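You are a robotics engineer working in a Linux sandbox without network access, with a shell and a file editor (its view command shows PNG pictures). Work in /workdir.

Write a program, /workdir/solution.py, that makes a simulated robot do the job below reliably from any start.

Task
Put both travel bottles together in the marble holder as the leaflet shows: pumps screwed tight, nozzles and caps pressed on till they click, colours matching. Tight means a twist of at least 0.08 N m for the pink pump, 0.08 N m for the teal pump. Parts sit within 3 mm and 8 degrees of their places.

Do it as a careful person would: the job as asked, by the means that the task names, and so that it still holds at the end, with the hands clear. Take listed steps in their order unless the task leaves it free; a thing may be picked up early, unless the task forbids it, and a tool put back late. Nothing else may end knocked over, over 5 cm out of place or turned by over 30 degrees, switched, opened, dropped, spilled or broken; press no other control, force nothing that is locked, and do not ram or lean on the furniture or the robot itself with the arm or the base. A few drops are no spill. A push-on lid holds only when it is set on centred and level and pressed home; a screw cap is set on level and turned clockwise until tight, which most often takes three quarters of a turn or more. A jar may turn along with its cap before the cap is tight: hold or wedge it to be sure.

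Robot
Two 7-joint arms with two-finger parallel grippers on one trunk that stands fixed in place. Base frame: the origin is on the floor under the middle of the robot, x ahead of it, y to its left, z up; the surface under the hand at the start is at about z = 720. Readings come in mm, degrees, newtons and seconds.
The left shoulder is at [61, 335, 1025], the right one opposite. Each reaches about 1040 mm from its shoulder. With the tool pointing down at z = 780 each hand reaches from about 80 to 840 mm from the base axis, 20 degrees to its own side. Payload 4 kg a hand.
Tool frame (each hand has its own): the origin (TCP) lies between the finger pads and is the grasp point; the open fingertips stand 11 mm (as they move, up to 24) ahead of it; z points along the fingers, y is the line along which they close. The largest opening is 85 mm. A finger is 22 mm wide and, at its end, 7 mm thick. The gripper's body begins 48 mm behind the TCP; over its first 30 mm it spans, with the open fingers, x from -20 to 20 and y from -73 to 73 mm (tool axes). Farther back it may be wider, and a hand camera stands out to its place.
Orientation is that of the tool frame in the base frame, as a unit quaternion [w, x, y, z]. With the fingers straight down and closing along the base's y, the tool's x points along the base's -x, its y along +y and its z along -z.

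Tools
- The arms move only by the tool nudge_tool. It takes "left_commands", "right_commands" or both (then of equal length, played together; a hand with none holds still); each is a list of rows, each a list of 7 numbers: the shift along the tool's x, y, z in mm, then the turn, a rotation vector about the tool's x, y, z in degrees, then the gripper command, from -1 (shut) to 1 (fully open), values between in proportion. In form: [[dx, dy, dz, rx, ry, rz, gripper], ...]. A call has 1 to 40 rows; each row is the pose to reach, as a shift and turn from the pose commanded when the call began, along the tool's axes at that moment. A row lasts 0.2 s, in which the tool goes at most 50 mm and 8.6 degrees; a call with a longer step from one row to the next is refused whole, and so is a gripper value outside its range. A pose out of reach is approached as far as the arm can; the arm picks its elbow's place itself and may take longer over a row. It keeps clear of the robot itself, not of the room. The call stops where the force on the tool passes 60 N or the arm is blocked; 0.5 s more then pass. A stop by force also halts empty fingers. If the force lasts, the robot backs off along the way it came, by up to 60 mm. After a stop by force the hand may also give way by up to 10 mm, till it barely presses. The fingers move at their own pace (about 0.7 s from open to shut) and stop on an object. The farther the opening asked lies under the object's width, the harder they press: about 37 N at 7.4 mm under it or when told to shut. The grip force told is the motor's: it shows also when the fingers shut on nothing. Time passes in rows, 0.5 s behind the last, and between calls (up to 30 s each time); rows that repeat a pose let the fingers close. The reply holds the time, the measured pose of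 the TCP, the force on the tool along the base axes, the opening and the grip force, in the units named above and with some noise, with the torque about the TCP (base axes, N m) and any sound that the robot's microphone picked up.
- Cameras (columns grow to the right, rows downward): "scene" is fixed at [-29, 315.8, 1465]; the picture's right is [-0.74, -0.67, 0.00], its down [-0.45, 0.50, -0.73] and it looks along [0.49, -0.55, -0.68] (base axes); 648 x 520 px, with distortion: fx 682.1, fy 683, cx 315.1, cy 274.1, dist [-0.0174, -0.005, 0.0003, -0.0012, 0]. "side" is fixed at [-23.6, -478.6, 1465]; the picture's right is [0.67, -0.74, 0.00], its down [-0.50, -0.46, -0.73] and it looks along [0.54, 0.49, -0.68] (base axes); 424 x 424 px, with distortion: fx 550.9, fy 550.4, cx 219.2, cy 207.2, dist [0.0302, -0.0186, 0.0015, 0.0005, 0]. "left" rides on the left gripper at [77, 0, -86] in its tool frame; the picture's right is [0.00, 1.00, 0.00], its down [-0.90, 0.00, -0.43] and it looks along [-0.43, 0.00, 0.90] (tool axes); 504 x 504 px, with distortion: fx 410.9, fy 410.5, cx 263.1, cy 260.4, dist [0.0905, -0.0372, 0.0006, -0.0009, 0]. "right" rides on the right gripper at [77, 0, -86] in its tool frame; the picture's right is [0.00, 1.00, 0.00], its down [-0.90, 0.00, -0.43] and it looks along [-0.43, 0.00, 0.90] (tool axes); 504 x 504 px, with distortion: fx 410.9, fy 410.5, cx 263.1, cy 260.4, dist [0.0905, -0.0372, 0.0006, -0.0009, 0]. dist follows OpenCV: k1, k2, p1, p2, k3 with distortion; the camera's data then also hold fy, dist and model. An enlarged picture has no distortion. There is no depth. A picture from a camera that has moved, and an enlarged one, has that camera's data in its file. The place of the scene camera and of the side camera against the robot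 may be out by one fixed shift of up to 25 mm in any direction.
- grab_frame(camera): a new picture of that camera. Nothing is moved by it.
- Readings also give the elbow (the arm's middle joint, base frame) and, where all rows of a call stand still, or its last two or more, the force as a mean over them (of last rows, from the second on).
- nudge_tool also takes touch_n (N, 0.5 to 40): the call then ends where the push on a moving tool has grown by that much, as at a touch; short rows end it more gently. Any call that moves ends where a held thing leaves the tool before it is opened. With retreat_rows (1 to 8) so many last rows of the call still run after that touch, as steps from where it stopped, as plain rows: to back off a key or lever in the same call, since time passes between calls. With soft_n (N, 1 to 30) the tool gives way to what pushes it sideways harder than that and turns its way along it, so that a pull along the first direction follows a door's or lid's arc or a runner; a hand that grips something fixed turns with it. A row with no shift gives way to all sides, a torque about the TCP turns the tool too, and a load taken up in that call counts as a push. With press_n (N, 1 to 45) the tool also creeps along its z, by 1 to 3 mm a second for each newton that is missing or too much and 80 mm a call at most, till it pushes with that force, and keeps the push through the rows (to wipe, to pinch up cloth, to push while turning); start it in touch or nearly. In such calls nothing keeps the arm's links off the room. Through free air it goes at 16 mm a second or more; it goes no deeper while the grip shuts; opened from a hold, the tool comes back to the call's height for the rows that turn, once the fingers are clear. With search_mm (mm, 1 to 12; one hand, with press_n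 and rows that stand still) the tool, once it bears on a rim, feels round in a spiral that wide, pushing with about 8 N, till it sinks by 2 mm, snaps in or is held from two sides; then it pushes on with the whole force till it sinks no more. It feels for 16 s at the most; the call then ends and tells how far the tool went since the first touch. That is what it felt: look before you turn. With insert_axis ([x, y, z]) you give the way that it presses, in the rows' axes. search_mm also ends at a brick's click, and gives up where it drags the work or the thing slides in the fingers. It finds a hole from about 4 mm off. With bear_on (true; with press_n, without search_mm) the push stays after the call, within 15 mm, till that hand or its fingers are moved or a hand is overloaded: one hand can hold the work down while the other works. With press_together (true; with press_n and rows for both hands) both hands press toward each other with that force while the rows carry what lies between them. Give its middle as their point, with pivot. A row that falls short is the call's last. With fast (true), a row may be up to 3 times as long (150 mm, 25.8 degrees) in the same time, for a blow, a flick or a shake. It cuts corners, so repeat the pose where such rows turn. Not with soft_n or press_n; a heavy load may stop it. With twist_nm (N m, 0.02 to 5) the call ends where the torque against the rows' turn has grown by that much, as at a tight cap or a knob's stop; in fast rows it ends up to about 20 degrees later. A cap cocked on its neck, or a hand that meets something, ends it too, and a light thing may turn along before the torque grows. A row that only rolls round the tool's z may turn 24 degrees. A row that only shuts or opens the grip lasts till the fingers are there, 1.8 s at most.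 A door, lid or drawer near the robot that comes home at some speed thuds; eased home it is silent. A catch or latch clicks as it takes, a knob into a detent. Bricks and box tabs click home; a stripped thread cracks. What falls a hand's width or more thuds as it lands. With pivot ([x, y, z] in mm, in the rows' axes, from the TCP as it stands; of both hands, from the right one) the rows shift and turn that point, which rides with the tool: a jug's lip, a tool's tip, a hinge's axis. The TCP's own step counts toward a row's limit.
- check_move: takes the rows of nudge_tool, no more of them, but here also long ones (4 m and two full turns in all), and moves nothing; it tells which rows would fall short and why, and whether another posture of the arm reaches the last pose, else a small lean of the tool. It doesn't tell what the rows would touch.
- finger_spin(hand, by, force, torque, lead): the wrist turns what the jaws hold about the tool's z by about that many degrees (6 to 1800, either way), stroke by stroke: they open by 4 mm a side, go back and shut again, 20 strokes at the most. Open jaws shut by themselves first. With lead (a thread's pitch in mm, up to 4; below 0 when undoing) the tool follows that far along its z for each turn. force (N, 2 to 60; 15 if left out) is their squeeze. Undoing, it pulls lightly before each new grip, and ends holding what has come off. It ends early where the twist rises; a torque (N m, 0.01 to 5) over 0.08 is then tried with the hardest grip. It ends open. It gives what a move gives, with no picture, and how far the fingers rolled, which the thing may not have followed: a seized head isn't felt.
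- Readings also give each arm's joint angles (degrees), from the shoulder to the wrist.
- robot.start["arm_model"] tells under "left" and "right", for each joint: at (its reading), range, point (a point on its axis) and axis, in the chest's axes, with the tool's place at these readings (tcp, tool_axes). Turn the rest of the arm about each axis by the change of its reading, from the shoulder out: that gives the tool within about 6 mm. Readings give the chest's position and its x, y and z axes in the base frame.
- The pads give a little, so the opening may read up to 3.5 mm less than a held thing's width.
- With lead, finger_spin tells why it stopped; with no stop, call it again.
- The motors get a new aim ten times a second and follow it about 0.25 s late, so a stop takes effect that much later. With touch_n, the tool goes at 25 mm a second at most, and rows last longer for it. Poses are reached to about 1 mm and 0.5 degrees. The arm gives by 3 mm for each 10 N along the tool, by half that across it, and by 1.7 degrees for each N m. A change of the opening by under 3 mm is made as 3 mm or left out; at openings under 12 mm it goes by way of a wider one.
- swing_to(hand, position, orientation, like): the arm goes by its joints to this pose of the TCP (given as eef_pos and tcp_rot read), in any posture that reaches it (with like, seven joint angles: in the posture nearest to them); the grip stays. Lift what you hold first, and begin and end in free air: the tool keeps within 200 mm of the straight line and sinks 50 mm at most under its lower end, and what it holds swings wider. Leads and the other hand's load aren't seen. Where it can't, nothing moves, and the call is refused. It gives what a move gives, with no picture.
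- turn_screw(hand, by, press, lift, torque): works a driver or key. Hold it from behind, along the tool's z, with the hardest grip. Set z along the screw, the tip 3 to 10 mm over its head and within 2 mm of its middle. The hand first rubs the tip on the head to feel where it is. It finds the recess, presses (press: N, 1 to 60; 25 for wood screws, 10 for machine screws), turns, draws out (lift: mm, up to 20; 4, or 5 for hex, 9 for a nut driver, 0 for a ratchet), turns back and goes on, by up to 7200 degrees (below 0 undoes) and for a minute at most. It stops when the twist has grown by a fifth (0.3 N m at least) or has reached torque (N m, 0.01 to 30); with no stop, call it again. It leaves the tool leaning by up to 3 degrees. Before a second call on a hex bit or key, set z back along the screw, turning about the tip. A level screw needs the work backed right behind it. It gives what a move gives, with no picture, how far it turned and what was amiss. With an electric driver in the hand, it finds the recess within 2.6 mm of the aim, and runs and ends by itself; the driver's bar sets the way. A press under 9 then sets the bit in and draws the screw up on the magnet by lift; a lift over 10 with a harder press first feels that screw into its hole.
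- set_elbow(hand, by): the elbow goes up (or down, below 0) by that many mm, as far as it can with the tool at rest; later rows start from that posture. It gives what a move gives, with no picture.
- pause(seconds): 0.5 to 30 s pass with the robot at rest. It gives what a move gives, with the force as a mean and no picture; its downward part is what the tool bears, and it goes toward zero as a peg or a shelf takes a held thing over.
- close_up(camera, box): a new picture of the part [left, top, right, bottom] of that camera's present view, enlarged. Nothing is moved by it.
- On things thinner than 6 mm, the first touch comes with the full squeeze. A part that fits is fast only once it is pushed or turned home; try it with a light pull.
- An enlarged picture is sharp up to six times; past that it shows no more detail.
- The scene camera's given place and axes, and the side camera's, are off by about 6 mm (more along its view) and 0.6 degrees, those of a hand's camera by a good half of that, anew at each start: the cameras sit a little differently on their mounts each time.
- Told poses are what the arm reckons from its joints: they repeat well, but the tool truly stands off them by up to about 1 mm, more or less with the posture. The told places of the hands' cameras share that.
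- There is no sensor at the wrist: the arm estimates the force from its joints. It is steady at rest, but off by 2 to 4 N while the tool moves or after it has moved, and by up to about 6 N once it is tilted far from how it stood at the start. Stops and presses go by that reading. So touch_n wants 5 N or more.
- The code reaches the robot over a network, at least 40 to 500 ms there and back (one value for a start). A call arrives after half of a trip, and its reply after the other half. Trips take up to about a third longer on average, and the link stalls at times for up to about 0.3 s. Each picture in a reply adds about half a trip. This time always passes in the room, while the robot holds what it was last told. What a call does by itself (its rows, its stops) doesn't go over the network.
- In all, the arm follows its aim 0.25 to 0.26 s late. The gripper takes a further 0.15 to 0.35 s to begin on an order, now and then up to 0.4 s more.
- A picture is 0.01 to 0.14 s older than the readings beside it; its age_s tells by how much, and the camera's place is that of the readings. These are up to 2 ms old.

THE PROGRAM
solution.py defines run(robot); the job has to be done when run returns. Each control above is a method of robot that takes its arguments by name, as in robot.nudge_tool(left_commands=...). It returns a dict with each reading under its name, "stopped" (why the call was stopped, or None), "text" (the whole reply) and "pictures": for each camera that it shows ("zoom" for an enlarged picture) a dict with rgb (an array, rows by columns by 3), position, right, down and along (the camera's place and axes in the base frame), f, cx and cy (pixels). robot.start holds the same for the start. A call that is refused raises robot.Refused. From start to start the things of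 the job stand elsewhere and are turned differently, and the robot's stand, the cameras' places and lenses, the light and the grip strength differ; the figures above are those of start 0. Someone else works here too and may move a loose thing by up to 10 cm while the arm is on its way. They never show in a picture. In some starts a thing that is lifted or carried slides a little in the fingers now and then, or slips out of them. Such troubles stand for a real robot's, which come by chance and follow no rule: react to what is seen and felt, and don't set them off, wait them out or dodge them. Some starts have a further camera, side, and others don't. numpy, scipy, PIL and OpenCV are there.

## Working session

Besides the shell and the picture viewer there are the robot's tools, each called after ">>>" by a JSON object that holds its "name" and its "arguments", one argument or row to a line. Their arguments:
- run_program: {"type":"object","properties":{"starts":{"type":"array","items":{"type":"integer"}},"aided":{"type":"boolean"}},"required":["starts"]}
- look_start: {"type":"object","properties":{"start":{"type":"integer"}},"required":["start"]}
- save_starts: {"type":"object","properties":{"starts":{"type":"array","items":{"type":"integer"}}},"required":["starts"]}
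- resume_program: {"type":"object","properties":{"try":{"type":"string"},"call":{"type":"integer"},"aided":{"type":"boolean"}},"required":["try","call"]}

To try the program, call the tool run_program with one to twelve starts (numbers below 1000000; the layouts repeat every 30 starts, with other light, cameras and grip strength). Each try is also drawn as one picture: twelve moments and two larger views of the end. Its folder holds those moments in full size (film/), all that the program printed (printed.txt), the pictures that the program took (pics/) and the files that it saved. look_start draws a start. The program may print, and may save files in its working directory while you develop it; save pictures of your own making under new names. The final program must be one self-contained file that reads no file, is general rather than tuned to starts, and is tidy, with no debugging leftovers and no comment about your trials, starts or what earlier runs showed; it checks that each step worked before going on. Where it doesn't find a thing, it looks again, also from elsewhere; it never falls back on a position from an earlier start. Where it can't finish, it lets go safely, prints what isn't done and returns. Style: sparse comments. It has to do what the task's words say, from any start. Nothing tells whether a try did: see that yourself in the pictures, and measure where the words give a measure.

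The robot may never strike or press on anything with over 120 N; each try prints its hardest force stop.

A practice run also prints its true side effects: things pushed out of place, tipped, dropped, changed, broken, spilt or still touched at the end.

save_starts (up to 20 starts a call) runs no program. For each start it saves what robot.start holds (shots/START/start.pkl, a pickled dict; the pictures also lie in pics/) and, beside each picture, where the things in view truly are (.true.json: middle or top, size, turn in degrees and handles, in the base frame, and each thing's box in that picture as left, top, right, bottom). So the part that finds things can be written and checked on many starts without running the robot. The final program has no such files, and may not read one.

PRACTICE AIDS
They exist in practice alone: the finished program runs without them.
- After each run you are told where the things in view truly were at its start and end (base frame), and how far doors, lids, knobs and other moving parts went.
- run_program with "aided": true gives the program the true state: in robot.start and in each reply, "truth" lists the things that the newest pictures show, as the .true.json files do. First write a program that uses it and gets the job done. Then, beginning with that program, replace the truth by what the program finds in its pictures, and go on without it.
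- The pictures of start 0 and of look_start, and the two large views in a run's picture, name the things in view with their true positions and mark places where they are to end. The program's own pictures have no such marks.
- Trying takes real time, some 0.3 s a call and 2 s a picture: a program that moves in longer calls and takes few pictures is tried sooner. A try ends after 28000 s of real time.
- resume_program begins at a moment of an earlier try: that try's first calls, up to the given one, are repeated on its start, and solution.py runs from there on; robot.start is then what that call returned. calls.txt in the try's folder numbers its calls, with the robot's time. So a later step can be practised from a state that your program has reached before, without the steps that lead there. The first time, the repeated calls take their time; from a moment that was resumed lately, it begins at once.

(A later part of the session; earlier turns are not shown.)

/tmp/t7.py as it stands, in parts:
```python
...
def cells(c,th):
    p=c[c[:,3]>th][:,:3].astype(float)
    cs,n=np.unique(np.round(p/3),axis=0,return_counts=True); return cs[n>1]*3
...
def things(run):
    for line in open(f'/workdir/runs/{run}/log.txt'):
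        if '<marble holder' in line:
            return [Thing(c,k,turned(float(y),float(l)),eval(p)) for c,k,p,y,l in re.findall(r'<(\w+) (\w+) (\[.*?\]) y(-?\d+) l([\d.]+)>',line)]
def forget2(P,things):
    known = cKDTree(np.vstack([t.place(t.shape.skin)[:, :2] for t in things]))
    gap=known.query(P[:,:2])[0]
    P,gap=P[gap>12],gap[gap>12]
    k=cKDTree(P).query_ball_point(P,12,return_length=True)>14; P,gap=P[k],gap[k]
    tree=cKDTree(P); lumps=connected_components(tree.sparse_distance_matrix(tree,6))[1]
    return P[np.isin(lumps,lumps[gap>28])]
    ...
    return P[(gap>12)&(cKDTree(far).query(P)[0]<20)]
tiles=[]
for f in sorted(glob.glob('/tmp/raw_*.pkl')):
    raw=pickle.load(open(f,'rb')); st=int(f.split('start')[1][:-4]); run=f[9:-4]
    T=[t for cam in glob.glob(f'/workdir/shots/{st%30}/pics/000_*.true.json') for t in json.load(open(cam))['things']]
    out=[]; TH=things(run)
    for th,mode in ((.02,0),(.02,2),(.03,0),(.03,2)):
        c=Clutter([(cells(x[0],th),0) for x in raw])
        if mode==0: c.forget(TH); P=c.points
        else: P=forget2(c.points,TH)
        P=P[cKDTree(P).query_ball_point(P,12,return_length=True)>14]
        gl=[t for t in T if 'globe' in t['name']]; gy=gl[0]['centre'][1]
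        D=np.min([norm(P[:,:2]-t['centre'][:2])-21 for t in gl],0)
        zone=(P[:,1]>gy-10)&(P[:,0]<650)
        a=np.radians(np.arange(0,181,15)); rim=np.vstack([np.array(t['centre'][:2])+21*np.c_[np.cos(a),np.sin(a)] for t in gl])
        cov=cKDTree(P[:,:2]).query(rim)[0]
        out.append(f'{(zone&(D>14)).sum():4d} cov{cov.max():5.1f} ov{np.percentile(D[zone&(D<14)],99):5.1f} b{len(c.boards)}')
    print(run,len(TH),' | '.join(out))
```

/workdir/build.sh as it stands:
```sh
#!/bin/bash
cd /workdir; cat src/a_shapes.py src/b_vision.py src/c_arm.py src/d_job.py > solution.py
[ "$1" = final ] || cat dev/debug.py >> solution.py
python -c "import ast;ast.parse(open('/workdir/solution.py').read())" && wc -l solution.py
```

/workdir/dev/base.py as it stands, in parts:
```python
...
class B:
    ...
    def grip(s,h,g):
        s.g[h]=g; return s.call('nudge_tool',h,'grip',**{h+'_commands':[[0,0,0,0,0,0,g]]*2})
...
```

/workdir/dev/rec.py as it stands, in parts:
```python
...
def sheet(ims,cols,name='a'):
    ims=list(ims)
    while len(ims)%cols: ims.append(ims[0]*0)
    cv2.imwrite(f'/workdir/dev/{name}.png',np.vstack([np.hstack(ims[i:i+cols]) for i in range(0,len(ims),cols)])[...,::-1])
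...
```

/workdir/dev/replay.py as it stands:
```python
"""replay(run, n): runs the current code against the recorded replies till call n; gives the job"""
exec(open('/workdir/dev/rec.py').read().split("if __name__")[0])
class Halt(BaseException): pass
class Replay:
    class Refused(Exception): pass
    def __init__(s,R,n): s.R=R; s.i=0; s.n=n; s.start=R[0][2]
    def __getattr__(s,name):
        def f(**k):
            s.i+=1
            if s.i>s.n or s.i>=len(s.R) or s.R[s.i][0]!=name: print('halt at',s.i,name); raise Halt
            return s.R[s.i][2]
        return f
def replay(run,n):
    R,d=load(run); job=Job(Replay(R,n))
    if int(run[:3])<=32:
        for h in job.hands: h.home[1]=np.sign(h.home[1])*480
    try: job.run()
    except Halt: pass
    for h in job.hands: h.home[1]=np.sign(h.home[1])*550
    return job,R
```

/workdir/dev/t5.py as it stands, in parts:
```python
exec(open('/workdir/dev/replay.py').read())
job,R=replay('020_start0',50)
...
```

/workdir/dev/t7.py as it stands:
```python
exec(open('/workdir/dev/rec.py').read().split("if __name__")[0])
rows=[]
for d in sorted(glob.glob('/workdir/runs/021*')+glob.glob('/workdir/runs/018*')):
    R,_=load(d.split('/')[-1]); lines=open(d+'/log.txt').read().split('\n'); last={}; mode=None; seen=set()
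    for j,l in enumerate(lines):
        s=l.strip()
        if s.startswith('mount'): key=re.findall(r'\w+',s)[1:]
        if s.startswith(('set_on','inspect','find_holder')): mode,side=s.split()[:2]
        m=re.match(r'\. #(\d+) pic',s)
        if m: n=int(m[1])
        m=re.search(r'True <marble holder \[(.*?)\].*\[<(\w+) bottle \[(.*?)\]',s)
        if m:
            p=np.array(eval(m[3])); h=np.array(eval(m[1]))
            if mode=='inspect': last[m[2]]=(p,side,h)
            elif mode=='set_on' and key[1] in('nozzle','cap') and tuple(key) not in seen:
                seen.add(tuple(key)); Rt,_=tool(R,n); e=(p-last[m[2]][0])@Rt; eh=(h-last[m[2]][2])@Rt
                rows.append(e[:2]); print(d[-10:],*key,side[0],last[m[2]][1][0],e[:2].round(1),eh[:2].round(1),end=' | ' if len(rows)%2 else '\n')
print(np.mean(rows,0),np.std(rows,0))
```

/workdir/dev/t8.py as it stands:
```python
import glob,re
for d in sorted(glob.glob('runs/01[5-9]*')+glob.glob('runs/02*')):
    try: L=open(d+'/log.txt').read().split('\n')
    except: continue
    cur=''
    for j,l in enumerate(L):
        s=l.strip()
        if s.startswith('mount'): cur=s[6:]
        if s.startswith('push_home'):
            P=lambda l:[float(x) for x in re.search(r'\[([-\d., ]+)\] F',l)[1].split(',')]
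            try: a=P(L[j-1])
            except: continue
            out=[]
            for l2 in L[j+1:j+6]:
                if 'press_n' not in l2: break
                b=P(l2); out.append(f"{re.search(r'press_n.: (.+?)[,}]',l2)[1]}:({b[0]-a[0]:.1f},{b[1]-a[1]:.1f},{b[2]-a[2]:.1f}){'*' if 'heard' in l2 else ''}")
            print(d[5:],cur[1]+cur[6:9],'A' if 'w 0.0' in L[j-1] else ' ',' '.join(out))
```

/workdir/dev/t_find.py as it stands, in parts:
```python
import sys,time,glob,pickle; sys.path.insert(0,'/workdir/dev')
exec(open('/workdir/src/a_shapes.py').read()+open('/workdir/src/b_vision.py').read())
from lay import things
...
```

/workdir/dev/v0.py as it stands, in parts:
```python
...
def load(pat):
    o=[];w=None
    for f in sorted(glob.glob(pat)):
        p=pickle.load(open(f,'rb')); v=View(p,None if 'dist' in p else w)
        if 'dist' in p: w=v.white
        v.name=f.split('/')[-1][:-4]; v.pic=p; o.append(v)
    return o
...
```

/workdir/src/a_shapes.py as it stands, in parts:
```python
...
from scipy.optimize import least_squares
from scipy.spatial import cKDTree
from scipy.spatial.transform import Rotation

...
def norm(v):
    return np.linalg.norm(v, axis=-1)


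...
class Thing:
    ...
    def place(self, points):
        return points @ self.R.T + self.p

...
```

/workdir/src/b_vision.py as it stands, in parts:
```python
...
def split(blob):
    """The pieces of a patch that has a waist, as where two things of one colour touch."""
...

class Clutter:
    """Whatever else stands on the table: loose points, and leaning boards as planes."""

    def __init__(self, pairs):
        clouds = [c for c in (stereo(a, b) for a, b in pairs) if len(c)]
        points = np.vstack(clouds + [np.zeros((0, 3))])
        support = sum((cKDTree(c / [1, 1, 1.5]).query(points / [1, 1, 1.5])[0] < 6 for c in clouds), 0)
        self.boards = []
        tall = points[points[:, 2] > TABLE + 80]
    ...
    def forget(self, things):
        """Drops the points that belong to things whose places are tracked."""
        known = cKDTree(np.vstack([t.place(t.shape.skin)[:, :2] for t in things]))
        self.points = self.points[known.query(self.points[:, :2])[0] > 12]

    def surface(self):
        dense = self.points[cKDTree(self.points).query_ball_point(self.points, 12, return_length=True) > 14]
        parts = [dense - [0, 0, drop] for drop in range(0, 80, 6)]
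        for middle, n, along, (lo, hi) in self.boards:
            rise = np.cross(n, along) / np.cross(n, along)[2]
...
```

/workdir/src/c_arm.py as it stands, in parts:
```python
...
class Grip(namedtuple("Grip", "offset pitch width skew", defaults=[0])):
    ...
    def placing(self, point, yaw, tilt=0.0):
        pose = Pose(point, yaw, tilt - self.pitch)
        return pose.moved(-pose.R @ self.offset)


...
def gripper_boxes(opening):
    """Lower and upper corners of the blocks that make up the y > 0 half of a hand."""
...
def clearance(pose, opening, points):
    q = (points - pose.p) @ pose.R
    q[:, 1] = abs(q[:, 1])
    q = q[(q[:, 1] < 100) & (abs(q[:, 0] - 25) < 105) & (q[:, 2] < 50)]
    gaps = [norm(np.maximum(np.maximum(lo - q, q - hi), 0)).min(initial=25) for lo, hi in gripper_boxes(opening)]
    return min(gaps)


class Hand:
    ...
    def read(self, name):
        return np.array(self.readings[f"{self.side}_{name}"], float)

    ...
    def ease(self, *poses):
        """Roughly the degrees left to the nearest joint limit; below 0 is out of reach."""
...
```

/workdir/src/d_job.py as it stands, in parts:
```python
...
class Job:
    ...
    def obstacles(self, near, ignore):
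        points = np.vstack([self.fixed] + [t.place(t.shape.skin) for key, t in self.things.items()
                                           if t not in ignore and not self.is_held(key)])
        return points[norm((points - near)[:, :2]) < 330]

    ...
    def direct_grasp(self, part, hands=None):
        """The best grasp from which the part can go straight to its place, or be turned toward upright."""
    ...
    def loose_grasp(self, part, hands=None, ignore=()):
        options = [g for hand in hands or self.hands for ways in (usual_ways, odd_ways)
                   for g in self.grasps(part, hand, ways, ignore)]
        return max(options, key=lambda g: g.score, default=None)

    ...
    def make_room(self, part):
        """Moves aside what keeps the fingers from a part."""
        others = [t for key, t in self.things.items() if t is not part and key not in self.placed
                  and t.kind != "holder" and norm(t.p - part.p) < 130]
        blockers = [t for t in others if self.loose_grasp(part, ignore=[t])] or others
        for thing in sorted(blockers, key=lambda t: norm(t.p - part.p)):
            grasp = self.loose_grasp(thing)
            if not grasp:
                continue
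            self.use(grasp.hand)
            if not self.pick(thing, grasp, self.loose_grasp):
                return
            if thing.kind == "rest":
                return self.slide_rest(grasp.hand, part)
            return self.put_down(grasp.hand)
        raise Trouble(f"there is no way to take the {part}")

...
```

```bash
cd /workdir && python - <<'EOF'
s=open('/tmp/t7.py').read()
s=s[:s.index('tiles=[]')]+'''
tiles=[]
for f in sorted(glob.glob('/tmp/raw_*.pkl')):
    raw=pickle.load(open(f,'rb')); st=int(f.split('start')[1][:-4]); run=f[9:-4]
    TH=things(run)
    im=np.full((330,240,3),255,np.uint8)
    def px(q): return (int((q[0]-230)*.45),int((260-q[1])*.45))
    for t in TH:
        cv2.polylines(im,[cv2.convexHull(np.int32([px(q) for q in t.place(t.shape.skin)]))],True,(0,170,0),1)
    for th,mode,col in ((.02,0,(255,0,0)),(.02,2,(0,0,255)),(.03,2,(0,0,0))):
        c=Clutter([(cells(x[0],th),0) for x in raw])
        if mode==0: c.forget(TH); P=c.points
        else: P=forget2(c.points,TH)
        P=P[cKDTree(P).query_ball_point(P,12,return_length=True)>14]
        for q in P:
            x,y=px(q)
            if 0<=x<240 and 0<=y<330: im[y,x]=col
    cv2.putText(im,run,(2,12),0,.4,(0,0,0),1); im[0]=0; im[:,0]=0
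    tiles.append(im)
sheet(tiles,8)
'''
open('/tmp/t8.py','w').write(s)
EOF
python /tmp/t8.py
```

```text
(no output)
```

View /workdir/dev/a.png

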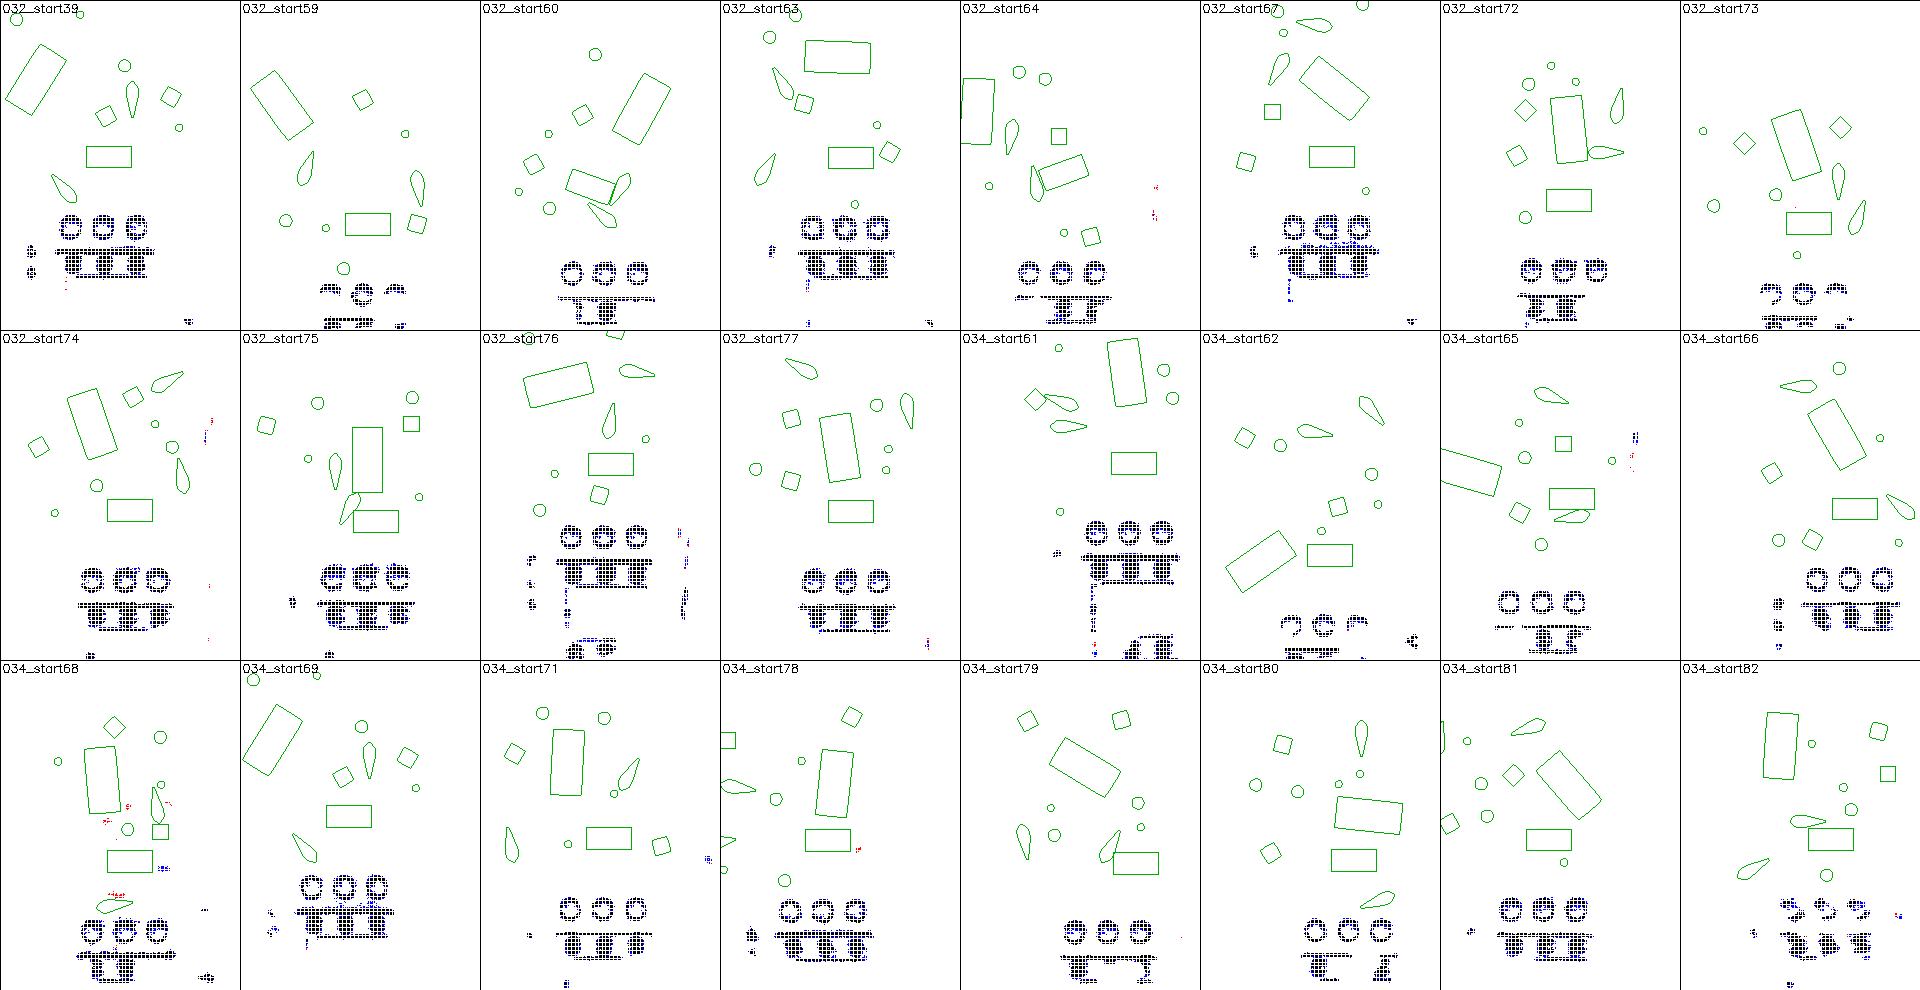

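```bash
cd /workdir && cp -r src /tmp/src_034 && python - <<'EOF'
import sys; sys.path.insert(0,'/workdir/dev'); from ed import *
sub('a_shapes.py',[("from scipy.spatial import cKDTree\n","from scipy.sparse.csgraph import connected_components\nfrom scipy.spatial import cKDTree\n")])
sub('b_vision.py',[('''        """Drops the points that belong to things whose places are tracked."""
        known = cKDTree(np.vstack([t.place(t.shape.skin)[:, :2] for t in things]))
        self.points = self.points[known.query(self.points[:, :2])[0] > 12]

    def surface(self):
        dense = self.points[cKDTree(self.points).query_ball_point(self.points, 12, return_length=True) > 14]
        parts = [dense - [0, 0, drop] for drop in range(0, 80, 6)]
''','''        """Drops strays, and the points on things whose places are tracked, with the fringe that stereo adds."""
        points = self.points[gaps(self.points, things) > 12]
        points = points[cKDTree(points).query_ball_point(points, 12, return_length=True) > 14]
        lumps = connected_components(cKDTree(points).sparse_distance_matrix(cKDTree(points), 6))[1]
        self.points = points[np.isin(lumps, lumps[gaps(points, things) > 25])]

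    def surface(self):
        parts = [self.points - [0, 0, drop] for drop in range(0, 80, 6)]
'''),
('''class Clutter:''','''def gaps(points, things):
    """Level distances of points from the nearest of these things."""
    return cKDTree(np.vstack([t.place(t.shape.skin)[:, :2] for t in things])).query(points[:, :2])[0]


class Clutter:''')])
sub('c_arm.py',[('''    gaps = [norm(np.maximum(np.maximum(lo - q, q - hi), 0)).min(initial=25) for lo, hi in gripper_boxes(opening)]
    return min(gaps)
''','''    return min(norm(np.maximum(np.maximum(lo - q, q - hi), 0)).min(initial=25) for lo, hi in gripper_boxes(opening))
''')])
sub('d_job.py',[('''        blockers = [t for t in others if self.loose_grasp(part, ignore=[t])] or others
''','''        # the clutter is mapped rather too large; where it alone is in the way, the fingers feel their way past
        for reach in 16, 20, 24, 28:
            if not self.loose_grasp(part, ignore=others):
                self.fixed = self.fixed[gaps(self.fixed, [part]) > reach]
        if self.loose_grasp(part):
            return
        blockers = [t for t in others if self.loose_grasp(part, ignore=[t])] or others
''')])
EOF
cat > /tmp/t.py <<'EOF'
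exec(open('/workdir/dev/replay.py').read())
job,R=replay('034_start68',181)
p=job.things['teal','pump']; rest=job.things['wood','rest']; print(p.p,p.yaw,rest.p,rest.yaw,len(job.fixed))
def show(p,ign=()):
  pts=job.obstacles(p.p,(p,*ign))
  for h in job.hands:
   for w in (usual_ways,odd_ways):
    print(h.side,w.__name__,[(round(yaw),tilt,round(grip.offset[0]),round(h.ease(pose)),round(clearance(pose,grip.width+8,pts),1)) for yaw,tilt,grip in w(p) for pose in [grip.placing(p.p,yaw,tilt+grip.pitch)]])
show(p); print(job.direct_grasp(p), job.loose_grasp(p))
c=Clutter([]); c.forget(job.things.values()); print(c.surface().shape)
EOF
python /tmp/t.py
```

```text
halt at 168 nudge_tool
[ 468.01450568 -287.73546667  733.45      ] -170.0 [ 516.43848396 -190.27794572  749.        ] 0.0 21321
left usual_ways [(-170, 45, -2, 15, np.float64(0.0)), (-170, 35, -1, 15, np.float64(0.0)), (-170, 55, -2, -2, np.float64(0.0)), (-170, 20, 0, 9, np.float64(0.0)), (-170, 0, 0, -9, np.float64(0.7)), (-170, -20, 0, -34, np.float64(0.0)), (10, 0, 0, -9, np.float64(0.7)), (10, 20, 0, -34, np.float64(0.0)), (10, 35, -1, -55, np.float64(0.0)), (10, -20, 0, 9, np.float64(0.0))]
left odd_ways [(-170, 0, 0, -9, np.float64(0.7)), (-170, 0, -7, -11, np.float64(0.7)), (-170, 0, 7, -8, np.float64(0.0)), (-170, 0, -46, -19, np.float64(8.3)), (10, 0, 0, -9, np.float64(0.7)), (10, 0, -7, -8, np.float64(0.0)), (10, 0, 7, -11, np.float64(0.7)), (10, 0, 46, -19, np.float64(8.3))]
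right usual_ways [(-170, 45, -2, -92, np.float64(0.0)), (-170, 35, -1, -91, np.float64(0.0)), (-170, 55, -2, -94, np.float64(0.0)), (-170, 20, 0, -88, np.float64(0.0)), (-170, 0, 0, 8, np.float64(0.7)), (-170, -20, 0, 30, np.float64(0.0)), (10, 0, 0, -9, np.float64(0.7)), (10, 20, 0, -10, np.float64(0.0)), (10, 35, -1, -10, np.float64(0.0)), (10, -20, 0, -88, np.float64(0.0))]
right odd_ways [(-170, 0, 0, 8, np.float64(0.7)), (-170, 0, -7, 9, np.float64(0.7)), (-170, 0, 7, 7, np.float64(0.0)), (-170, 0, -46, 14, np.float64(8.3)), (10, 0, 0, -9, np.float64(0.7)), (10, 0, -7, -8, np.float64(0.0)), (10, 0, 7, -9, np.float64(0.7)), (10, 0, 46, -9, np.float64(8.3))]
None Grasp(score=np.float64(8.388129657851351), hand=<__main__.Hand object at 0x7f5981f64190>, pose=Pose(p=array([ 513.31566231, -279.7476505 ,  751.16219252]), yaw=np.float64(-170.0), tilt=0), opening=12.4, grip=Grip(offset=array([-46.        ,   0.        ,  17.71219252]), pitch=90, width=4.4, skew=0))
(0, 3)
```

```bash
cd /workdir && ./build.sh && awk 'length>120' src/*.py | head
```

```text
1789 solution.py
```

>>> {"name": "run_program", "arguments": {
  "starts": [68,83,84,85,86,87,88,89,90,93,94,97]
}}

```text
start 68: the program ran to its end; ended at 1286 s after 603 calls; force stops 0; side effects: none; picture: runs/035_start68/film.png
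truly, at the start (base frame, mm): marble bottle holder middle [459.0, -5.0, 734.0], turned 95.0 degrees; pink travel bottle middle [586.0, -125.0, 755.0], turned -98.0 degrees; teal travel bottle middle [486.0, 114.0, 755.0], turned -130.0 degrees; pink pump middle [580.0, -64.0, 734.0], turned -84.0 degrees; pink nozzle middle [361.0, 35.0, 727.0], turned 55.0 degrees; pink bottle cap middle [516.0, -117.0, 733.0], turned 154.0 degrees; teal pump middle [484.0, -284.0, 734.0], turned -168.0 degrees; teal nozzle middle [590.0, -15.0, 727.0], turned -69.0 degrees; teal bottle cap middle [588.0, 91.0, 733.0], turned 63.0 degrees; pump rest middle [518.0, -190.0, 749.0], turned -90.0 degrees; opal globe middle [506.0, -347.0, 741.0], turned -180.0 degrees; opal globe middle [433.0, -347.0, 741.0], turned -180.0 degrees; opal globe middle [579.0, -347.0, 741.0], turned -180.0 degrees; led module middle [348.0, -400.0, 735.0], turned -180.0 degrees; leaflet middle [746.0, -71.0, 853.0], turned -85.0 degrees; led module middle [348.0, -447.0, 735.0], turned -180.0 degrees
truly, at the end (base frame, mm): marble bottle holder middle [459.0, -5.0, 734.0], turned 95.0 degrees; pink travel bottle middle [463.0, -44.0, 763.0], turned -85.0 degrees; teal travel bottle middle [456.0, 35.0, 763.0], turned -86.0 degrees; pink pump middle [463.0, -44.0, 777.0], turned -56.0 degrees; pink nozzle middle [463.0, -44.0, 816.0], turned 52.0 degrees; pink bottle cap middle [463.0, -44.0, 816.0], turned 143.0 degrees; teal pump middle [456.0, 35.0, 777.0], turned 118.0 degrees; teal nozzle middle [456.0, 35.0, 817.0], turned -57.0 degrees; teal bottle cap middle [456.0, 35.0, 816.0], turned 57.0 degrees; led module middle [348.0, -541.0, 735.0], turned -180.0 degrees; led module middle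 [348.0, -588.0, 735.0], turned -180.0 degrees; led module middle [348.0, -494.0, 735.0], turned -180.0 degrees; led module middle [348.0, -447.0, 735.0], turned -180.0 degrees; led module middle [348.0, -400.0, 735.0], turned -180.0 degrees; vanity mirror middle [508.0, -515.0, 738.0], turned -90.0 degrees; opal globe middle [433.0, -347.0, 741.0], turned -180.0 degrees
Retrying: the teal pump could not be brought within reach
Retrying: the hand met something at the teal pump
Both bottles are put together.

start 83: the program ran to its end; ended at 853 s after 379 calls; force stops 0; side effects: none; picture: runs/035_start83/film.png
truly, at the start (base frame, mm): marble bottle holder middle [466.0, 5.0, 734.0], turned -64.0 degrees; pink travel bottle middle [562.0, 185.0, 755.0], turned 60.0 degrees; teal travel bottle middle [365.0, -28.0, 755.0], turned -113.0 degrees; pink pump middle [644.0, 95.0, 733.0], turned 93.0 degrees; pink nozzle middle [339.0, -224.0, 727.0], turned 14.0 degrees; pink bottle cap middle [599.0, 23.0, 733.0], turned -25.0 degrees; teal pump middle [472.0, 136.0, 734.0], turned 88.0 degrees; teal nozzle middle [606.0, -134.0, 727.0], turned -43.0 degrees; teal bottle cap middle [340.0, 180.0, 733.0], turned -60.0 degrees; pump rest middle [518.0, -140.0, 749.0], turned -90.0 degrees; opal globe middle [506.0, -297.0, 741.0], turned 180.0 degrees; opal globe middle [579.0, -297.0, 741.0], turned 180.0 degrees; opal globe middle [433.0, -297.0, 741.0], turned 180.0 degrees; led module middle [348.0, -350.0, 735.0], turned 180.0 degrees; leaflet middle [784.0, -23.0, 853.0], turned -89.0 degrees; led module middle [348.0, -397.0, 735.0], turned 180.0 degrees
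truly, at the end (base frame, mm): marble bottle holder middle [466.0, 5.0, 734.0], turned -65.0 degrees; pink travel bottle middle [450.0, 41.0, 762.0], turned 25.0 degrees; teal travel bottle middle [483.0, -32.0, 762.0], turned -156.0 degrees; pink pump middle [450.0, 41.0, 777.0], turned -34.0 degrees; pink nozzle middle [450.0, 41.0, 816.0], turned 9.0 degrees; pink bottle cap middle [450.0, 41.0, 816.0], turned -31.0 degrees; teal pump middle [483.0, -32.0, 777.0], turned 24.0 degrees; teal nozzle middle [483.0, -32.0, 816.0], turned -58.0 degrees; teal bottle cap middle [483.0, -32.0, 816.0], turned -66.0 degrees; led module middle [348.0, -538.0, 735.0], turned 180.0 degrees; led module middle [348.0, -491.0, 735.0], turned 180.0 degrees; led module middle [348.0, -444.0, 735.0], turned 180.0 degrees; led module middle [348.0, -397.0, 735.0], turned 180.0 degrees; led module middle [348.0, -350.0, 735.0], turned 180.0 degrees; vanity mirror middle [508.0, -465.0, 738.0], turned -90.0 degrees; opal globe middle [433.0, -297.0, 741.0], turned 180.0 degrees
Both bottles are put together.

start 84: the program ran to its end; ended at 992 s after 405 calls; force stops 0; side effects: none; picture: runs/035_start84/film.png
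truly, at the start (base frame, mm): marble bottle holder middle [643.0, -207.0, 734.0], turned 97.0 degrees; pink travel bottle middle [694.0, 139.0, 755.0], turned 120.0 degrees; teal travel bottle middle [496.0, 87.0, 755.0], turned -85.0 degrees; pink pump middle [498.0, -98.0, 734.0], turned 18.0 degrees; pink nozzle middle [542.0, 24.0, 727.0], turned 20.0 degrees; pink bottle cap middle [838.0, 13.0, 733.0], turned 2.0 degrees; teal pump middle [613.0, -78.0, 734.0], turned 47.0 degrees; teal nozzle middle [641.0, 36.0, 727.0], turned 137.0 degrees; teal bottle cap middle [736.0, 98.0, 733.0], turned -87.0 degrees; leaflet middle [867.0, 207.0, 853.0], turned -47.0 degrees; pump rest middle [748.0, -86.0, 749.0], turned -45.0 degrees
truly, at the end (base frame, mm): marble bottle holder middle [648.0, -204.0, 734.0], turned 91.0 degrees; pink travel bottle middle [649.0, -244.0, 762.0], turned -180.0 degrees; teal travel bottle middle [648.0, -165.0, 762.0], turned -90.0 degrees; pink pump middle [649.0, -244.0, 777.0], turned -70.0 degrees; pink nozzle middle [649.0, -244.0, 816.0], turned 22.0 degrees; pink bottle cap middle [649.0, -244.0, 816.0], turned -47.0 degrees; teal pump middle [648.0, -165.0, 777.0], turned 84.0 degrees; teal nozzle middle [648.0, -165.0, 816.0], turned 133.0 degrees; teal bottle cap middle [648.0, -165.0, 816.0], turned -81.0 degrees
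Both bottles are put together.

start 85: the program ran to its end; ended at 966 s after 437 calls; force stops 0; side effects: none; picture: runs/035_start85/film.png
truly, at the start (base frame, mm): marble bottle holder middle [453.0, 45.0, 734.0], turned -176.0 degrees; pink travel bottle middle [390.0, 140.0, 755.0], turned 54.0 degrees; teal travel bottle middle [621.0, -64.0, 755.0], turned 60.0 degrees; pink pump middle [340.0, -151.0, 734.0], turned 145.0 degrees; pink nozzle middle [524.0, -31.0, 727.0], turned -146.0 degrees; pink bottle cap middle [308.0, 243.0, 733.0], turned -179.0 degrees; teal pump middle [376.0, -35.0, 734.0], turned 7.0 degrees; teal nozzle middle [375.0, -90.0, 727.0], turned -3.0 degrees; teal bottle cap middle [593.0, 140.0, 733.0], turned -8.0 degrees; pump rest middle [518.0, -90.0, 749.0], turned -90.0 degrees; opal globe middle [433.0, -247.0, 741.0], turned -180.0 degrees; opal globe middle [506.0, -247.0, 741.0], turned -180.0 degrees; opal globe middle [579.0, -247.0, 741.0], turned -180.0 degrees; leaflet middle [782.0, 32.0, 853.0], turned -86.0 degrees; led module middle [348.0, -300.0, 735.0], turned -180.0 degrees; led module middle [348.0, -347.0, 735.0], turned -180.0 degrees
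truly, at the end (base frame, mm): marble bottle holder middle [453.0, 47.0, 734.0], turned -178.0 degrees; pink travel bottle middle [493.0, 48.0, 763.0], turned 91.0 degrees; teal travel bottle middle [414.0, 45.0, 762.0], turned 91.0 degrees; pink pump middle [493.0, 48.0, 777.0], turned -19.0 degrees; pink nozzle middle [493.0, 48.0, 816.0], turned -133.0 degrees; pink bottle cap middle [493.0, 48.0, 816.0], turned -174.0 degrees; teal pump middle [414.0, 45.0, 777.0], turned -113.0 degrees; teal nozzle middle [414.0, 45.0, 817.0], turned -8.0 degrees; teal bottle cap middle [414.0, 45.0, 816.0], turned -5.0 degrees; led module middle [348.0, -488.0, 735.0], turned -180.0 degrees; led module middle [348.0, -441.0, 735.0], turned -180.0 degrees; led module middle [348.0, -394.0, 735.0], turned -180.0 degrees; led module middle [348.0, -347.0, 735.0], turned -180.0 degrees; vanity mirror middle [508.0, -415.0, 738.0], turned -90.0 degrees; led module middle [348.0, -300.0, 735.0], turned -180.0 degrees
Retrying: the teal bottle slipped out of the fingers
Both bottles are put together.

start 86: the program ran to its end; ended at 893 s after 346 calls; force stops 0; side effects: none; picture: runs/035_start86/film.png
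truly, at the start (base frame, mm): marble bottle holder middle [590.0, 115.0, 734.0], turned -136.0 degrees; pink travel bottle middle [404.0, 155.0, 755.0], turned 49.0 degrees; teal travel bottle middle [470.0, 109.0, 755.0], turned 65.0 degrees; pink pump middle [341.0, 157.0, 734.0], turned -32.0 degrees; pink nozzle middle [375.0, -154.0, 727.0], turned 149.0 degrees; pink bottle cap middle [387.0, -45.0, 733.0], turned 168.0 degrees; teal pump middle [676.0, -94.0, 734.0], turned -91.0 degrees; teal nozzle middle [450.0, 223.0, 727.0], turned -180.0 degrees; teal bottle cap middle [702.0, 137.0, 733.0], turned -89.0 degrees; pump rest middle [568.0, -90.0, 749.0], turned -90.0 degrees; opal globe middle [483.0, -247.0, 741.0], turned -180.0 degrees; opal globe middle [556.0, -247.0, 741.0], turned -180.0 degrees; opal globe middle [629.0, -247.0, 741.0], turned -180.0 degrees; led module middle [398.0, -300.0, 735.0], turned -180.0 degrees; led module middle [398.0, -347.0, 735.0], turned -180.0 degrees; vanity mirror middle [558.0, -415.0, 738.0], turned -90.0 degrees
truly, at the end (base frame, mm): marble bottle holder middle [590.0, 116.0, 734.0], turned -138.0 degrees; pink travel bottle middle [621.0, 143.0, 762.0], turned 42.0 degrees; teal travel bottle middle [561.0, 89.0, 763.0], turned 42.0 degrees; pink pump middle [621.0, 143.0, 777.0], turned -93.0 degrees; pink nozzle middle [621.0, 143.0, 816.0], turned 148.0 degrees; pink bottle cap middle [621.0, 143.0, 816.0], turned 165.0 degrees; teal pump middle [561.0, 89.0, 777.0], turned -11.0 degrees; teal nozzle middle [561.0, 89.0, 816.0], turned 169.0 degrees; teal bottle cap middle [561.0, 89.0, 816.0], turned -89.0 degrees; led module middle [398.0, -488.0, 735.0], turned -180.0 degrees; led module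 middle [398.0, -441.0, 735.0], turned -180.0 degrees; led module middle [398.0, -394.0, 735.0], turned -180.0 degrees; led module middle [398.0, -347.0, 735.0], turned -180.0 degrees; led module middle [398.0, -300.0, 735.0], turned -180.0 degrees
Both bottles are put together.

start 87: the program ran to its end; ended at 818 s after 350 calls; force stops 0; side effects: none; picture: runs/035_start87/film.png
truly, at the start (base frame, mm): marble bottle holder middle [497.0, -15.0, 734.0], turned -17.0 degrees; pink travel bottle middle [381.0, -90.0, 755.0], turned 97.0 degrees; teal travel bottle middle [512.0, 172.0, 755.0], turned -13.0 degrees; pink pump middle [403.0, 132.0, 734.0], turned -65.0 degrees; pink nozzle middle [262.0, -209.0, 727.0], turned -25.0 degrees; pink bottle cap middle [323.0, 29.0, 733.0], turned 156.0 degrees; teal pump middle [393.0, -217.0, 734.0], turned 117.0 degrees; teal nozzle middle [367.0, 186.0, 727.0], turned -154.0 degrees; teal bottle cap middle [291.0, 114.0, 733.0], turned 157.0 degrees; opal globe middle [529.0, -297.0, 741.0], turned -180.0 degrees; opal globe middle [456.0, -297.0, 741.0], turned -180.0 degrees; opal globe middle [383.0, -297.0, 741.0], turned -180.0 degrees; pump rest middle [468.0, -140.0, 749.0], turned -90.0 degrees; leaflet middle [729.0, 1.0, 853.0], turned -92.0 degrees; vanity mirror middle [458.0, -465.0, 738.0], turned -90.0 degrees; leaflet middle [717.0, -465.0, 853.0], turned -90.0 degrees
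truly, at the end (base frame, mm): marble bottle holder middle [497.0, -15.0, 734.0], turned -18.0 degrees; pink travel bottle middle [459.0, -2.0, 762.0], turned 162.0 degrees; teal travel bottle middle [535.0, -27.0, 762.0], turned -19.0 degrees; pink pump middle [459.0, -2.0, 777.0], turned -114.0 degrees; pink nozzle middle [459.0, -2.0, 816.0], turned -27.0 degrees; pink bottle cap middle [459.0, -2.0, 816.0], turned 156.0 degrees; teal pump middle [535.0, -27.0, 777.0], turned -48.0 degrees; teal nozzle middle [535.0, -27.0, 816.0], turned -152.0 degrees; teal bottle cap middle [535.0, -27.0, 816.0], turned 156.0 degrees; led module middle [298.0, -538.0, 735.0], turned -180.0 degrees; led module middle [298.0, -491.0, 735.0], turned -180.0 degrees; led module middle [298.0, -444.0, 735.0], turned -180.0 degrees; led module middle [298.0, -397.0, 735.0], turned -180.0 degrees; vanity mirror middle [458.0, -465.0, 738.0], turned -90.0 degrees; led module middle [298.0, -350.0, 735.0], turned -180.0 degrees; opal globe middle [383.0, -297.0, 741.0], turned -180.0 degrees
Both bottles are put together.

start 88: the program ran to its end; ended at 969 s after 393 calls; force stops 0; side effects: none; picture: runs/035_start88/film.png
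truly, at the start (base frame, mm): marble bottle holder middle [369.0, -78.0, 734.0], turned -4.0 degrees; pink travel bottle middle [477.0, 112.0, 755.0], turned -13.0 degrees; teal travel bottle middle [265.0, 98.0, 755.0], turned 136.0 degrees; pink pump middle [436.0, 48.0, 734.0], turned -8.0 degrees; pink nozzle middle [467.0, -130.0, 727.0], turned 97.0 degrees; pink bottle cap middle [238.0, -21.0, 733.0], turned 65.0 degrees; teal pump middle [284.0, -138.0, 734.0], turned -43.0 degrees; teal nozzle middle [471.0, -256.0, 727.0], turned -28.0 degrees; teal bottle cap middle [556.0, 66.0, 733.0], turned -3.0 degrees; pump rest middle [468.0, -190.0, 749.0], turned -90.0 degrees; opal globe middle [529.0, -347.0, 741.0], turned 180.0 degrees; opal globe middle [456.0, -347.0, 741.0], turned 180.0 degrees; opal globe middle [383.0, -347.0, 741.0], turned 180.0 degrees; leaflet middle [712.0, -53.0, 853.0], turned -89.0 degrees; vanity mirror middle [458.0, -515.0, 738.0], turned -90.0 degrees; leaflet middle [716.0, -515.0, 853.0], turned -90.0 degrees
truly, at the end (base frame, mm): marble bottle holder middle [370.0, -76.0, 734.0], turned -6.0 degrees; pink travel bottle middle [331.0, -71.0, 763.0], turned -7.0 degrees; teal travel bottle middle [410.0, -80.0, 763.0], turned 174.0 degrees; pink pump middle [331.0, -71.0, 777.0], turned 89.0 degrees; pink nozzle middle [331.0, -71.0, 817.0], turned 84.0 degrees; pink bottle cap middle [331.0, -71.0, 816.0], turned 58.0 degrees; teal pump middle [410.0, -80.0, 777.0], turned -65.0 degrees; teal nozzle middle [410.0, -80.0, 816.0], turned -30.0 degrees; teal bottle cap middle [410.0, -80.0, 816.0], turned 5.0 degrees; led module middle [298.0, -541.0, 735.0], turned 180.0 degrees; led module middle [298.0, -588.0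, 735.0], turned 180.0 degrees; led module middle [298.0, -494.0, 735.0], turned 180.0 degrees; led module middle [298.0, -447.0, 735.0], turned 180.0 degrees; led module middle [298.0, -400.0, 735.0], turned 180.0 degrees; vanity mirror middle [458.0, -515.0, 738.0], turned -90.0 degrees; opal globe middle [383.0, -347.0, 741.0], turned 180.0 degrees
Both bottles are put together.

start 89: the program ran to its end; ended at 841 s after 363 calls; force stops 0; side effects: none; picture: runs/035_start89/film.png
truly, at the start (base frame, mm): marble bottle holder middle [326.0, 23.0, 734.0], turned 126.0 degrees; pink travel bottle middle [627.0, -238.0, 755.0], turned -12.0 degrees; teal travel bottle middle [508.0, 37.0, 755.0], turned 37.0 degrees; pink pump middle [381.0, -115.0, 734.0], turned -107.0 degrees; pink nozzle middle [425.0, -248.0, 727.0], turned -155.0 degrees; pink bottle cap middle [465.0, -338.0, 733.0], turned -173.0 degrees; teal pump middle [631.0, -158.0, 734.0], turned 103.0 degrees; teal nozzle middle [601.0, -39.0, 727.0], turned 52.0 degrees; teal bottle cap middle [335.0, -232.0, 733.0], turned 100.0 degrees; opal globe middle [506.0, -397.0, 741.0], turned 180.0 degrees; opal globe middle [579.0, -397.0, 741.0], turned 180.0 degrees; opal globe middle [433.0, -397.0, 741.0], turned 180.0 degrees; pump rest middle [518.0, -240.0, 749.0], turned -90.0 degrees; vanity mirror middle [508.0, -565.0, 738.0], turned -90.0 degrees; led module middle [348.0, -450.0, 735.0], turned 180.0 degrees; led module middle [348.0, -497.0, 735.0], turned 180.0 degrees
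truly, at the end (base frame, mm): marble bottle holder middle [326.0, 22.0, 734.0], turned 126.0 degrees; pink travel bottle middle [349.0, -10.0, 762.0], turned -53.0 degrees; teal travel bottle middle [302.0, 55.0, 763.0], turned -55.0 degrees; pink pump middle [349.0, -10.0, 777.0], turned -129.0 degrees; pink nozzle middle [349.0, -10.0, 816.0], turned -149.0 degrees; pink bottle cap middle [349.0, -10.0, 816.0], turned -177.0 degrees; teal pump middle [302.0, 55.0, 777.0], turned -129.0 degrees; teal nozzle middle [302.0, 55.0, 816.0], turned 48.0 degrees; teal bottle cap middle [302.0, 55.0, 816.0], turned 95.0 degrees; led module middle [348.0, -544.0, 735.0], turned 180.0 degrees; led module middle [348.0, -591.0, 735.0], turned 180.0 degrees; led module middle [348.0, -497.0, 735.0], turned 180.0 degrees; led module middle [348.0, -638.0, 735.0], turned 180.0 degrees; led module middle [348.0, -450.0, 735.0], turned 180.0 degrees; opal globe middle [433.0, -397.0, 741.0], turned 180.0 degrees; vanity mirror middle [508.0, -565.0, 738.0], turned -90.0 degrees
Both bottles are put together.

start 90: the program ran to its end; ended at 928 s after 369 calls; force stops 0; side effects: none; picture: runs/035_start90/film.png
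truly, at the start (base frame, mm): marble bottle holder middle [591.0, 23.0, 734.0], turned 60.0 degrees; pink travel bottle middle [349.0, -102.0, 755.0], turned -146.0 degrees; teal travel bottle middle [461.0, 9.0, 755.0], turned 121.0 degrees; pink pump middle [502.0, -214.0, 734.0], turned -45.0 degrees; pink nozzle middle [315.0, -163.0, 727.0], turned -123.0 degrees; pink bottle cap middle [492.0, 148.0, 733.0], turned -13.0 degrees; teal pump middle [537.0, -157.0, 734.0], turned -19.0 degrees; teal nozzle middle [384.0, -34.0, 727.0], turned -107.0 degrees; teal bottle cap middle [383.0, -200.0, 733.0], turned -80.0 degrees; opal globe middle [433.0, -347.0, 741.0], turned 180.0 degrees; opal globe middle [506.0, -347.0, 741.0], turned 180.0 degrees; opal globe middle [579.0, -347.0, 741.0], turned 180.0 degrees; pump rest middle [473.0, -152.0, 749.0], turned -110.0 degrees; led module middle [348.0, -400.0, 735.0], turned 180.0 degrees; led module middle [348.0, -447.0, 735.0], turned 180.0 degrees; led module middle [348.0, -494.0, 735.0], turned 180.0 degrees
truly, at the end (base frame, mm): marble bottle holder middle [592.0, 23.0, 734.0], turned 60.0 degrees; pink travel bottle middle [572.0, -12.0, 762.0], turned -120.0 degrees; teal travel bottle middle [612.0, 57.0, 762.0], turned 149.0 degrees; pink pump middle [572.0, -12.0, 777.0], turned -51.0 degrees; pink nozzle middle [572.0, -12.0, 816.0], turned -121.0 degrees; pink bottle cap middle [572.0, -12.0, 816.0], turned -6.0 degrees; teal pump middle [612.0, 57.0, 777.0], turned -91.0 degrees; teal nozzle middle [612.0, 57.0, 816.0], turned -93.0 degrees; teal bottle cap middle [612.0, 57.0, 816.0], turned -83.0 degrees; led module middle [348.0, -541.0, 735.0], turned 180.0 degrees; led module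 middle [348.0, -588.0, 735.0], turned 180.0 degrees; led module middle [348.0, -494.0, 735.0], turned 180.0 degrees; led module middle [348.0, -447.0, 735.0], turned 180.0 degrees; led module middle [348.0, -400.0, 735.0], turned 180.0 degrees; vanity mirror middle [508.0, -515.0, 738.0], turned -90.0 degrees; opal globe middle [433.0, -347.0, 741.0], turned 180.0 degrees
Both bottles are put together.

start 93: the program ran to its end; ended at 816 s after 347 calls; force stops 0; side effects: none; picture: runs/035_start93/film.png
truly, at the start (base frame, mm): marble bottle holder middle [493.0, 129.0, 734.0], turned 178.0 degrees; pink travel bottle middle [419.0, 25.0, 755.0], turned -21.0 degrees; teal travel bottle middle [606.0, -78.0, 755.0], turned -27.0 degrees; pink pump middle [371.0, 69.0, 734.0], turned -63.0 degrees; pink nozzle middle [527.0, -193.0, 727.0], turned -68.0 degrees; pink bottle cap middle [400.0, 222.0, 733.0], turned -135.0 degrees; teal pump middle [329.0, -115.0, 734.0], turned -119.0 degrees; teal nozzle middle [580.0, -21.0, 727.0], turned 69.0 degrees; teal bottle cap middle [342.0, 173.0, 733.0], turned 101.0 degrees; opal globe middle [506.0, -247.0, 741.0], turned 180.0 degrees; opal globe middle [433.0, -247.0, 741.0], turned 180.0 degrees; opal globe middle [579.0, -247.0, 741.0], turned 180.0 degrees; pump rest middle [518.0, -90.0, 749.0], turned -90.0 degrees; led module middle [348.0, -300.0, 735.0], turned 180.0 degrees; led module middle [348.0, -347.0, 735.0], turned 180.0 degrees; vanity mirror middle [508.0, -415.0, 738.0], turned -90.0 degrees
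truly, at the end (base frame, mm): marble bottle holder middle [494.0, 132.0, 734.0], turned 174.0 degrees; pink travel bottle middle [534.0, 128.0, 762.0], turned -6.0 degrees; teal travel bottle middle [454.0, 136.0, 762.0], turned -7.0 degrees; pink pump middle [534.0, 128.0, 777.0], turned -21.0 degrees; pink nozzle middle [534.0, 128.0, 817.0], turned -55.0 degrees; pink bottle cap middle [534.0, 128.0, 816.0], turned -141.0 degrees; teal pump middle [454.0, 136.0, 777.0], turned -97.0 degrees; teal nozzle middle [454.0, 136.0, 816.0], turned 69.0 degrees; teal bottle cap middle [454.0, 136.0, 816.0], turned 93.0 degrees; led module middle [348.0, -488.0, 735.0], turned 180.0 degrees; led module middle [348.0, -441.0, 735.0], turned 180.0 degrees; led module middle [348.0, -394.0, 735.0], turned 180.0 degrees; led module middle [348.0, -347.0, 735.0], turned 180.0 degrees; vanity mirror middle [508.0, -415.0, 738.0], turned -90.0 degrees; led module middle [348.0, -300.0, 735.0], turned 180.0 degrees
Both bottles are put together.

start 94: the program ran to its end; ended at 792 s after 347 calls; force stops 0; side effects: none; picture: runs/035_start94/film.png
truly, at the start (base frame, mm): marble bottle holder middle [268.0, 12.0, 734.0], turned 87.0 degrees; pink travel bottle middle [449.0, -42.0, 755.0], turned -86.0 degrees; teal travel bottle middle [520.0, -264.0, 755.0], turned 20.0 degrees; pink pump middle [401.0, -147.0, 734.0], turned -86.0 degrees; pink nozzle middle [294.0, -152.0, 727.0], turned 134.0 degrees; pink bottle cap middle [420.0, 83.0, 733.0], turned 134.0 degrees; teal pump middle [342.0, -42.0, 734.0], turned 80.0 degrees; teal nozzle middle [461.0, -255.0, 727.0], turned 39.0 degrees; teal bottle cap middle [362.0, 98.0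, 733.0], turned -46.0 degrees; opal globe middle [456.0, -347.0, 741.0], turned 180.0 degrees; opal globe middle [529.0, -347.0, 741.0], turned 180.0 degrees; opal globe middle [383.0, -347.0, 741.0], turned 180.0 degrees; pump rest middle [460.0, -121.0, 749.0], turned -65.0 degrees; leaflet middle [759.0, -67.0, 853.0], turned -94.0 degrees; led module middle [298.0, -400.0, 735.0], turned 180.0 degrees; led module middle [298.0, -447.0, 735.0], turned 180.0 degrees
truly, at the end (base frame, mm): marble bottle holder middle [265.0, 13.0, 734.0], turned 83.0 degrees; pink travel bottle middle [260.0, -27.0, 762.0], turned -97.0 degrees; teal travel bottle middle [269.0, 53.0, 763.0], turned 82.0 degrees; pink pump middle [260.0, -27.0, 777.0], turned 128.0 degrees; pink nozzle middle [260.0, -27.0, 816.0], turned 133.0 degrees; pink bottle cap middle [260.0, -27.0, 816.0], turned 129.0 degrees; teal pump middle [269.0, 53.0, 777.0], turned 146.0 degrees; teal nozzle middle [269.0, 53.0, 816.0], turned 44.0 degrees; teal bottle cap middle [269.0, 53.0, 816.0], turned -47.0 degrees; led module middle [298.0, -541.0, 735.0], turned 180.0 degrees; led module middle [298.0, -588.0, 735.0], turned 180.0 degrees; led module middle [298.0, -494.0, 735.0], turned 180.0 degrees; led module middle [298.0, -447.0, 735.0], turned 180.0 degrees; led module middle [298.0, -400.0, 735.0], turned 180.0 degrees; vanity mirror middle [458.0, -515.0, 738.0], turned -90.0 degrees; opal globe middle [383.0, -347.0, 741.0], turned 180.0 degrees
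Both bottles are put together.

start 97: the program ran to its end; ended at 954 s after 374 calls; force stops 0; side effects: none; picture: runs/035_start97/film.png
truly, at the start (base frame, mm): marble bottle holder middle [523.0, 62.0, 734.0], turned 142.0 degrees; pink travel bottle middle [387.0, 10.0, 755.0], turned 175.0 degrees; teal travel bottle middle [328.0, -101.0, 755.0], turned 162.0 degrees; pink pump middle [401.0, 106.0, 734.0], turned 65.0 degrees; pink nozzle middle [411.0, 188.0, 727.0], turned 42.0 degrees; pink bottle cap middle [398.0, 236.0, 733.0], turned -135.0 degrees; teal pump middle [481.0, 207.0, 734.0], turned -6.0 degrees; teal nozzle middle [594.0, -166.0, 727.0], turned -35.0 degrees; teal bottle cap middle [588.0, 251.0, 733.0], turned -42.0 degrees; pump rest middle [518.0, -90.0, 749.0], turned -90.0 degrees; opal globe middle [433.0, -247.0, 741.0], turned -180.0 degrees; opal globe middle [506.0, -247.0, 741.0], turned -180.0 degrees; opal globe middle [579.0, -247.0, 741.0], turned -180.0 degrees; led module middle [348.0, -300.0, 735.0], turned -180.0 degrees; led module middle [348.0, -347.0, 735.0], turned -180.0 degrees; leaflet middle [755.0, 29.0, 853.0], turned -92.0 degrees
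truly, at the end (base frame, mm): marble bottle holder middle [524.0, 66.0, 734.0], turned 138.0 degrees; pink travel bottle middle [554.0, 39.0, 762.0], turned -131.0 degrees; teal travel bottle middle [495.0, 93.0, 762.0], turned 139.0 degrees; pink pump middle [554.0, 39.0, 777.0], turned -125.0 degrees; pink nozzle middle [554.0, 39.0, 816.0], turned 42.0 degrees; pink bottle cap middle [554.0, 39.0, 816.0], turned -151.0 degrees; teal pump middle [495.0, 93.0, 777.0], turned 99.0 degrees; teal nozzle middle [495.0, 93.0, 816.0], turned -30.0 degrees; teal bottle cap middle [495.0, 93.0, 816.0], turned -37.0 degrees; led module middle [348.0, -488.0, 735.0], turned -180.0 degrees; led module middle [348.0, -441.0, 735.0], turned -180.0 degrees; led module middle [348.0, -394.0, 735.0], turned -180.0 degrees; led module middle [348.0, -347.0, 735.0], turned -180.0 degrees; vanity mirror middle [508.0, -415.0, 738.0], turned -90.0 degrees; led module middle [348.0, -300.0, 735.0], turned -180.0 degrees
Both bottles are put together.
```

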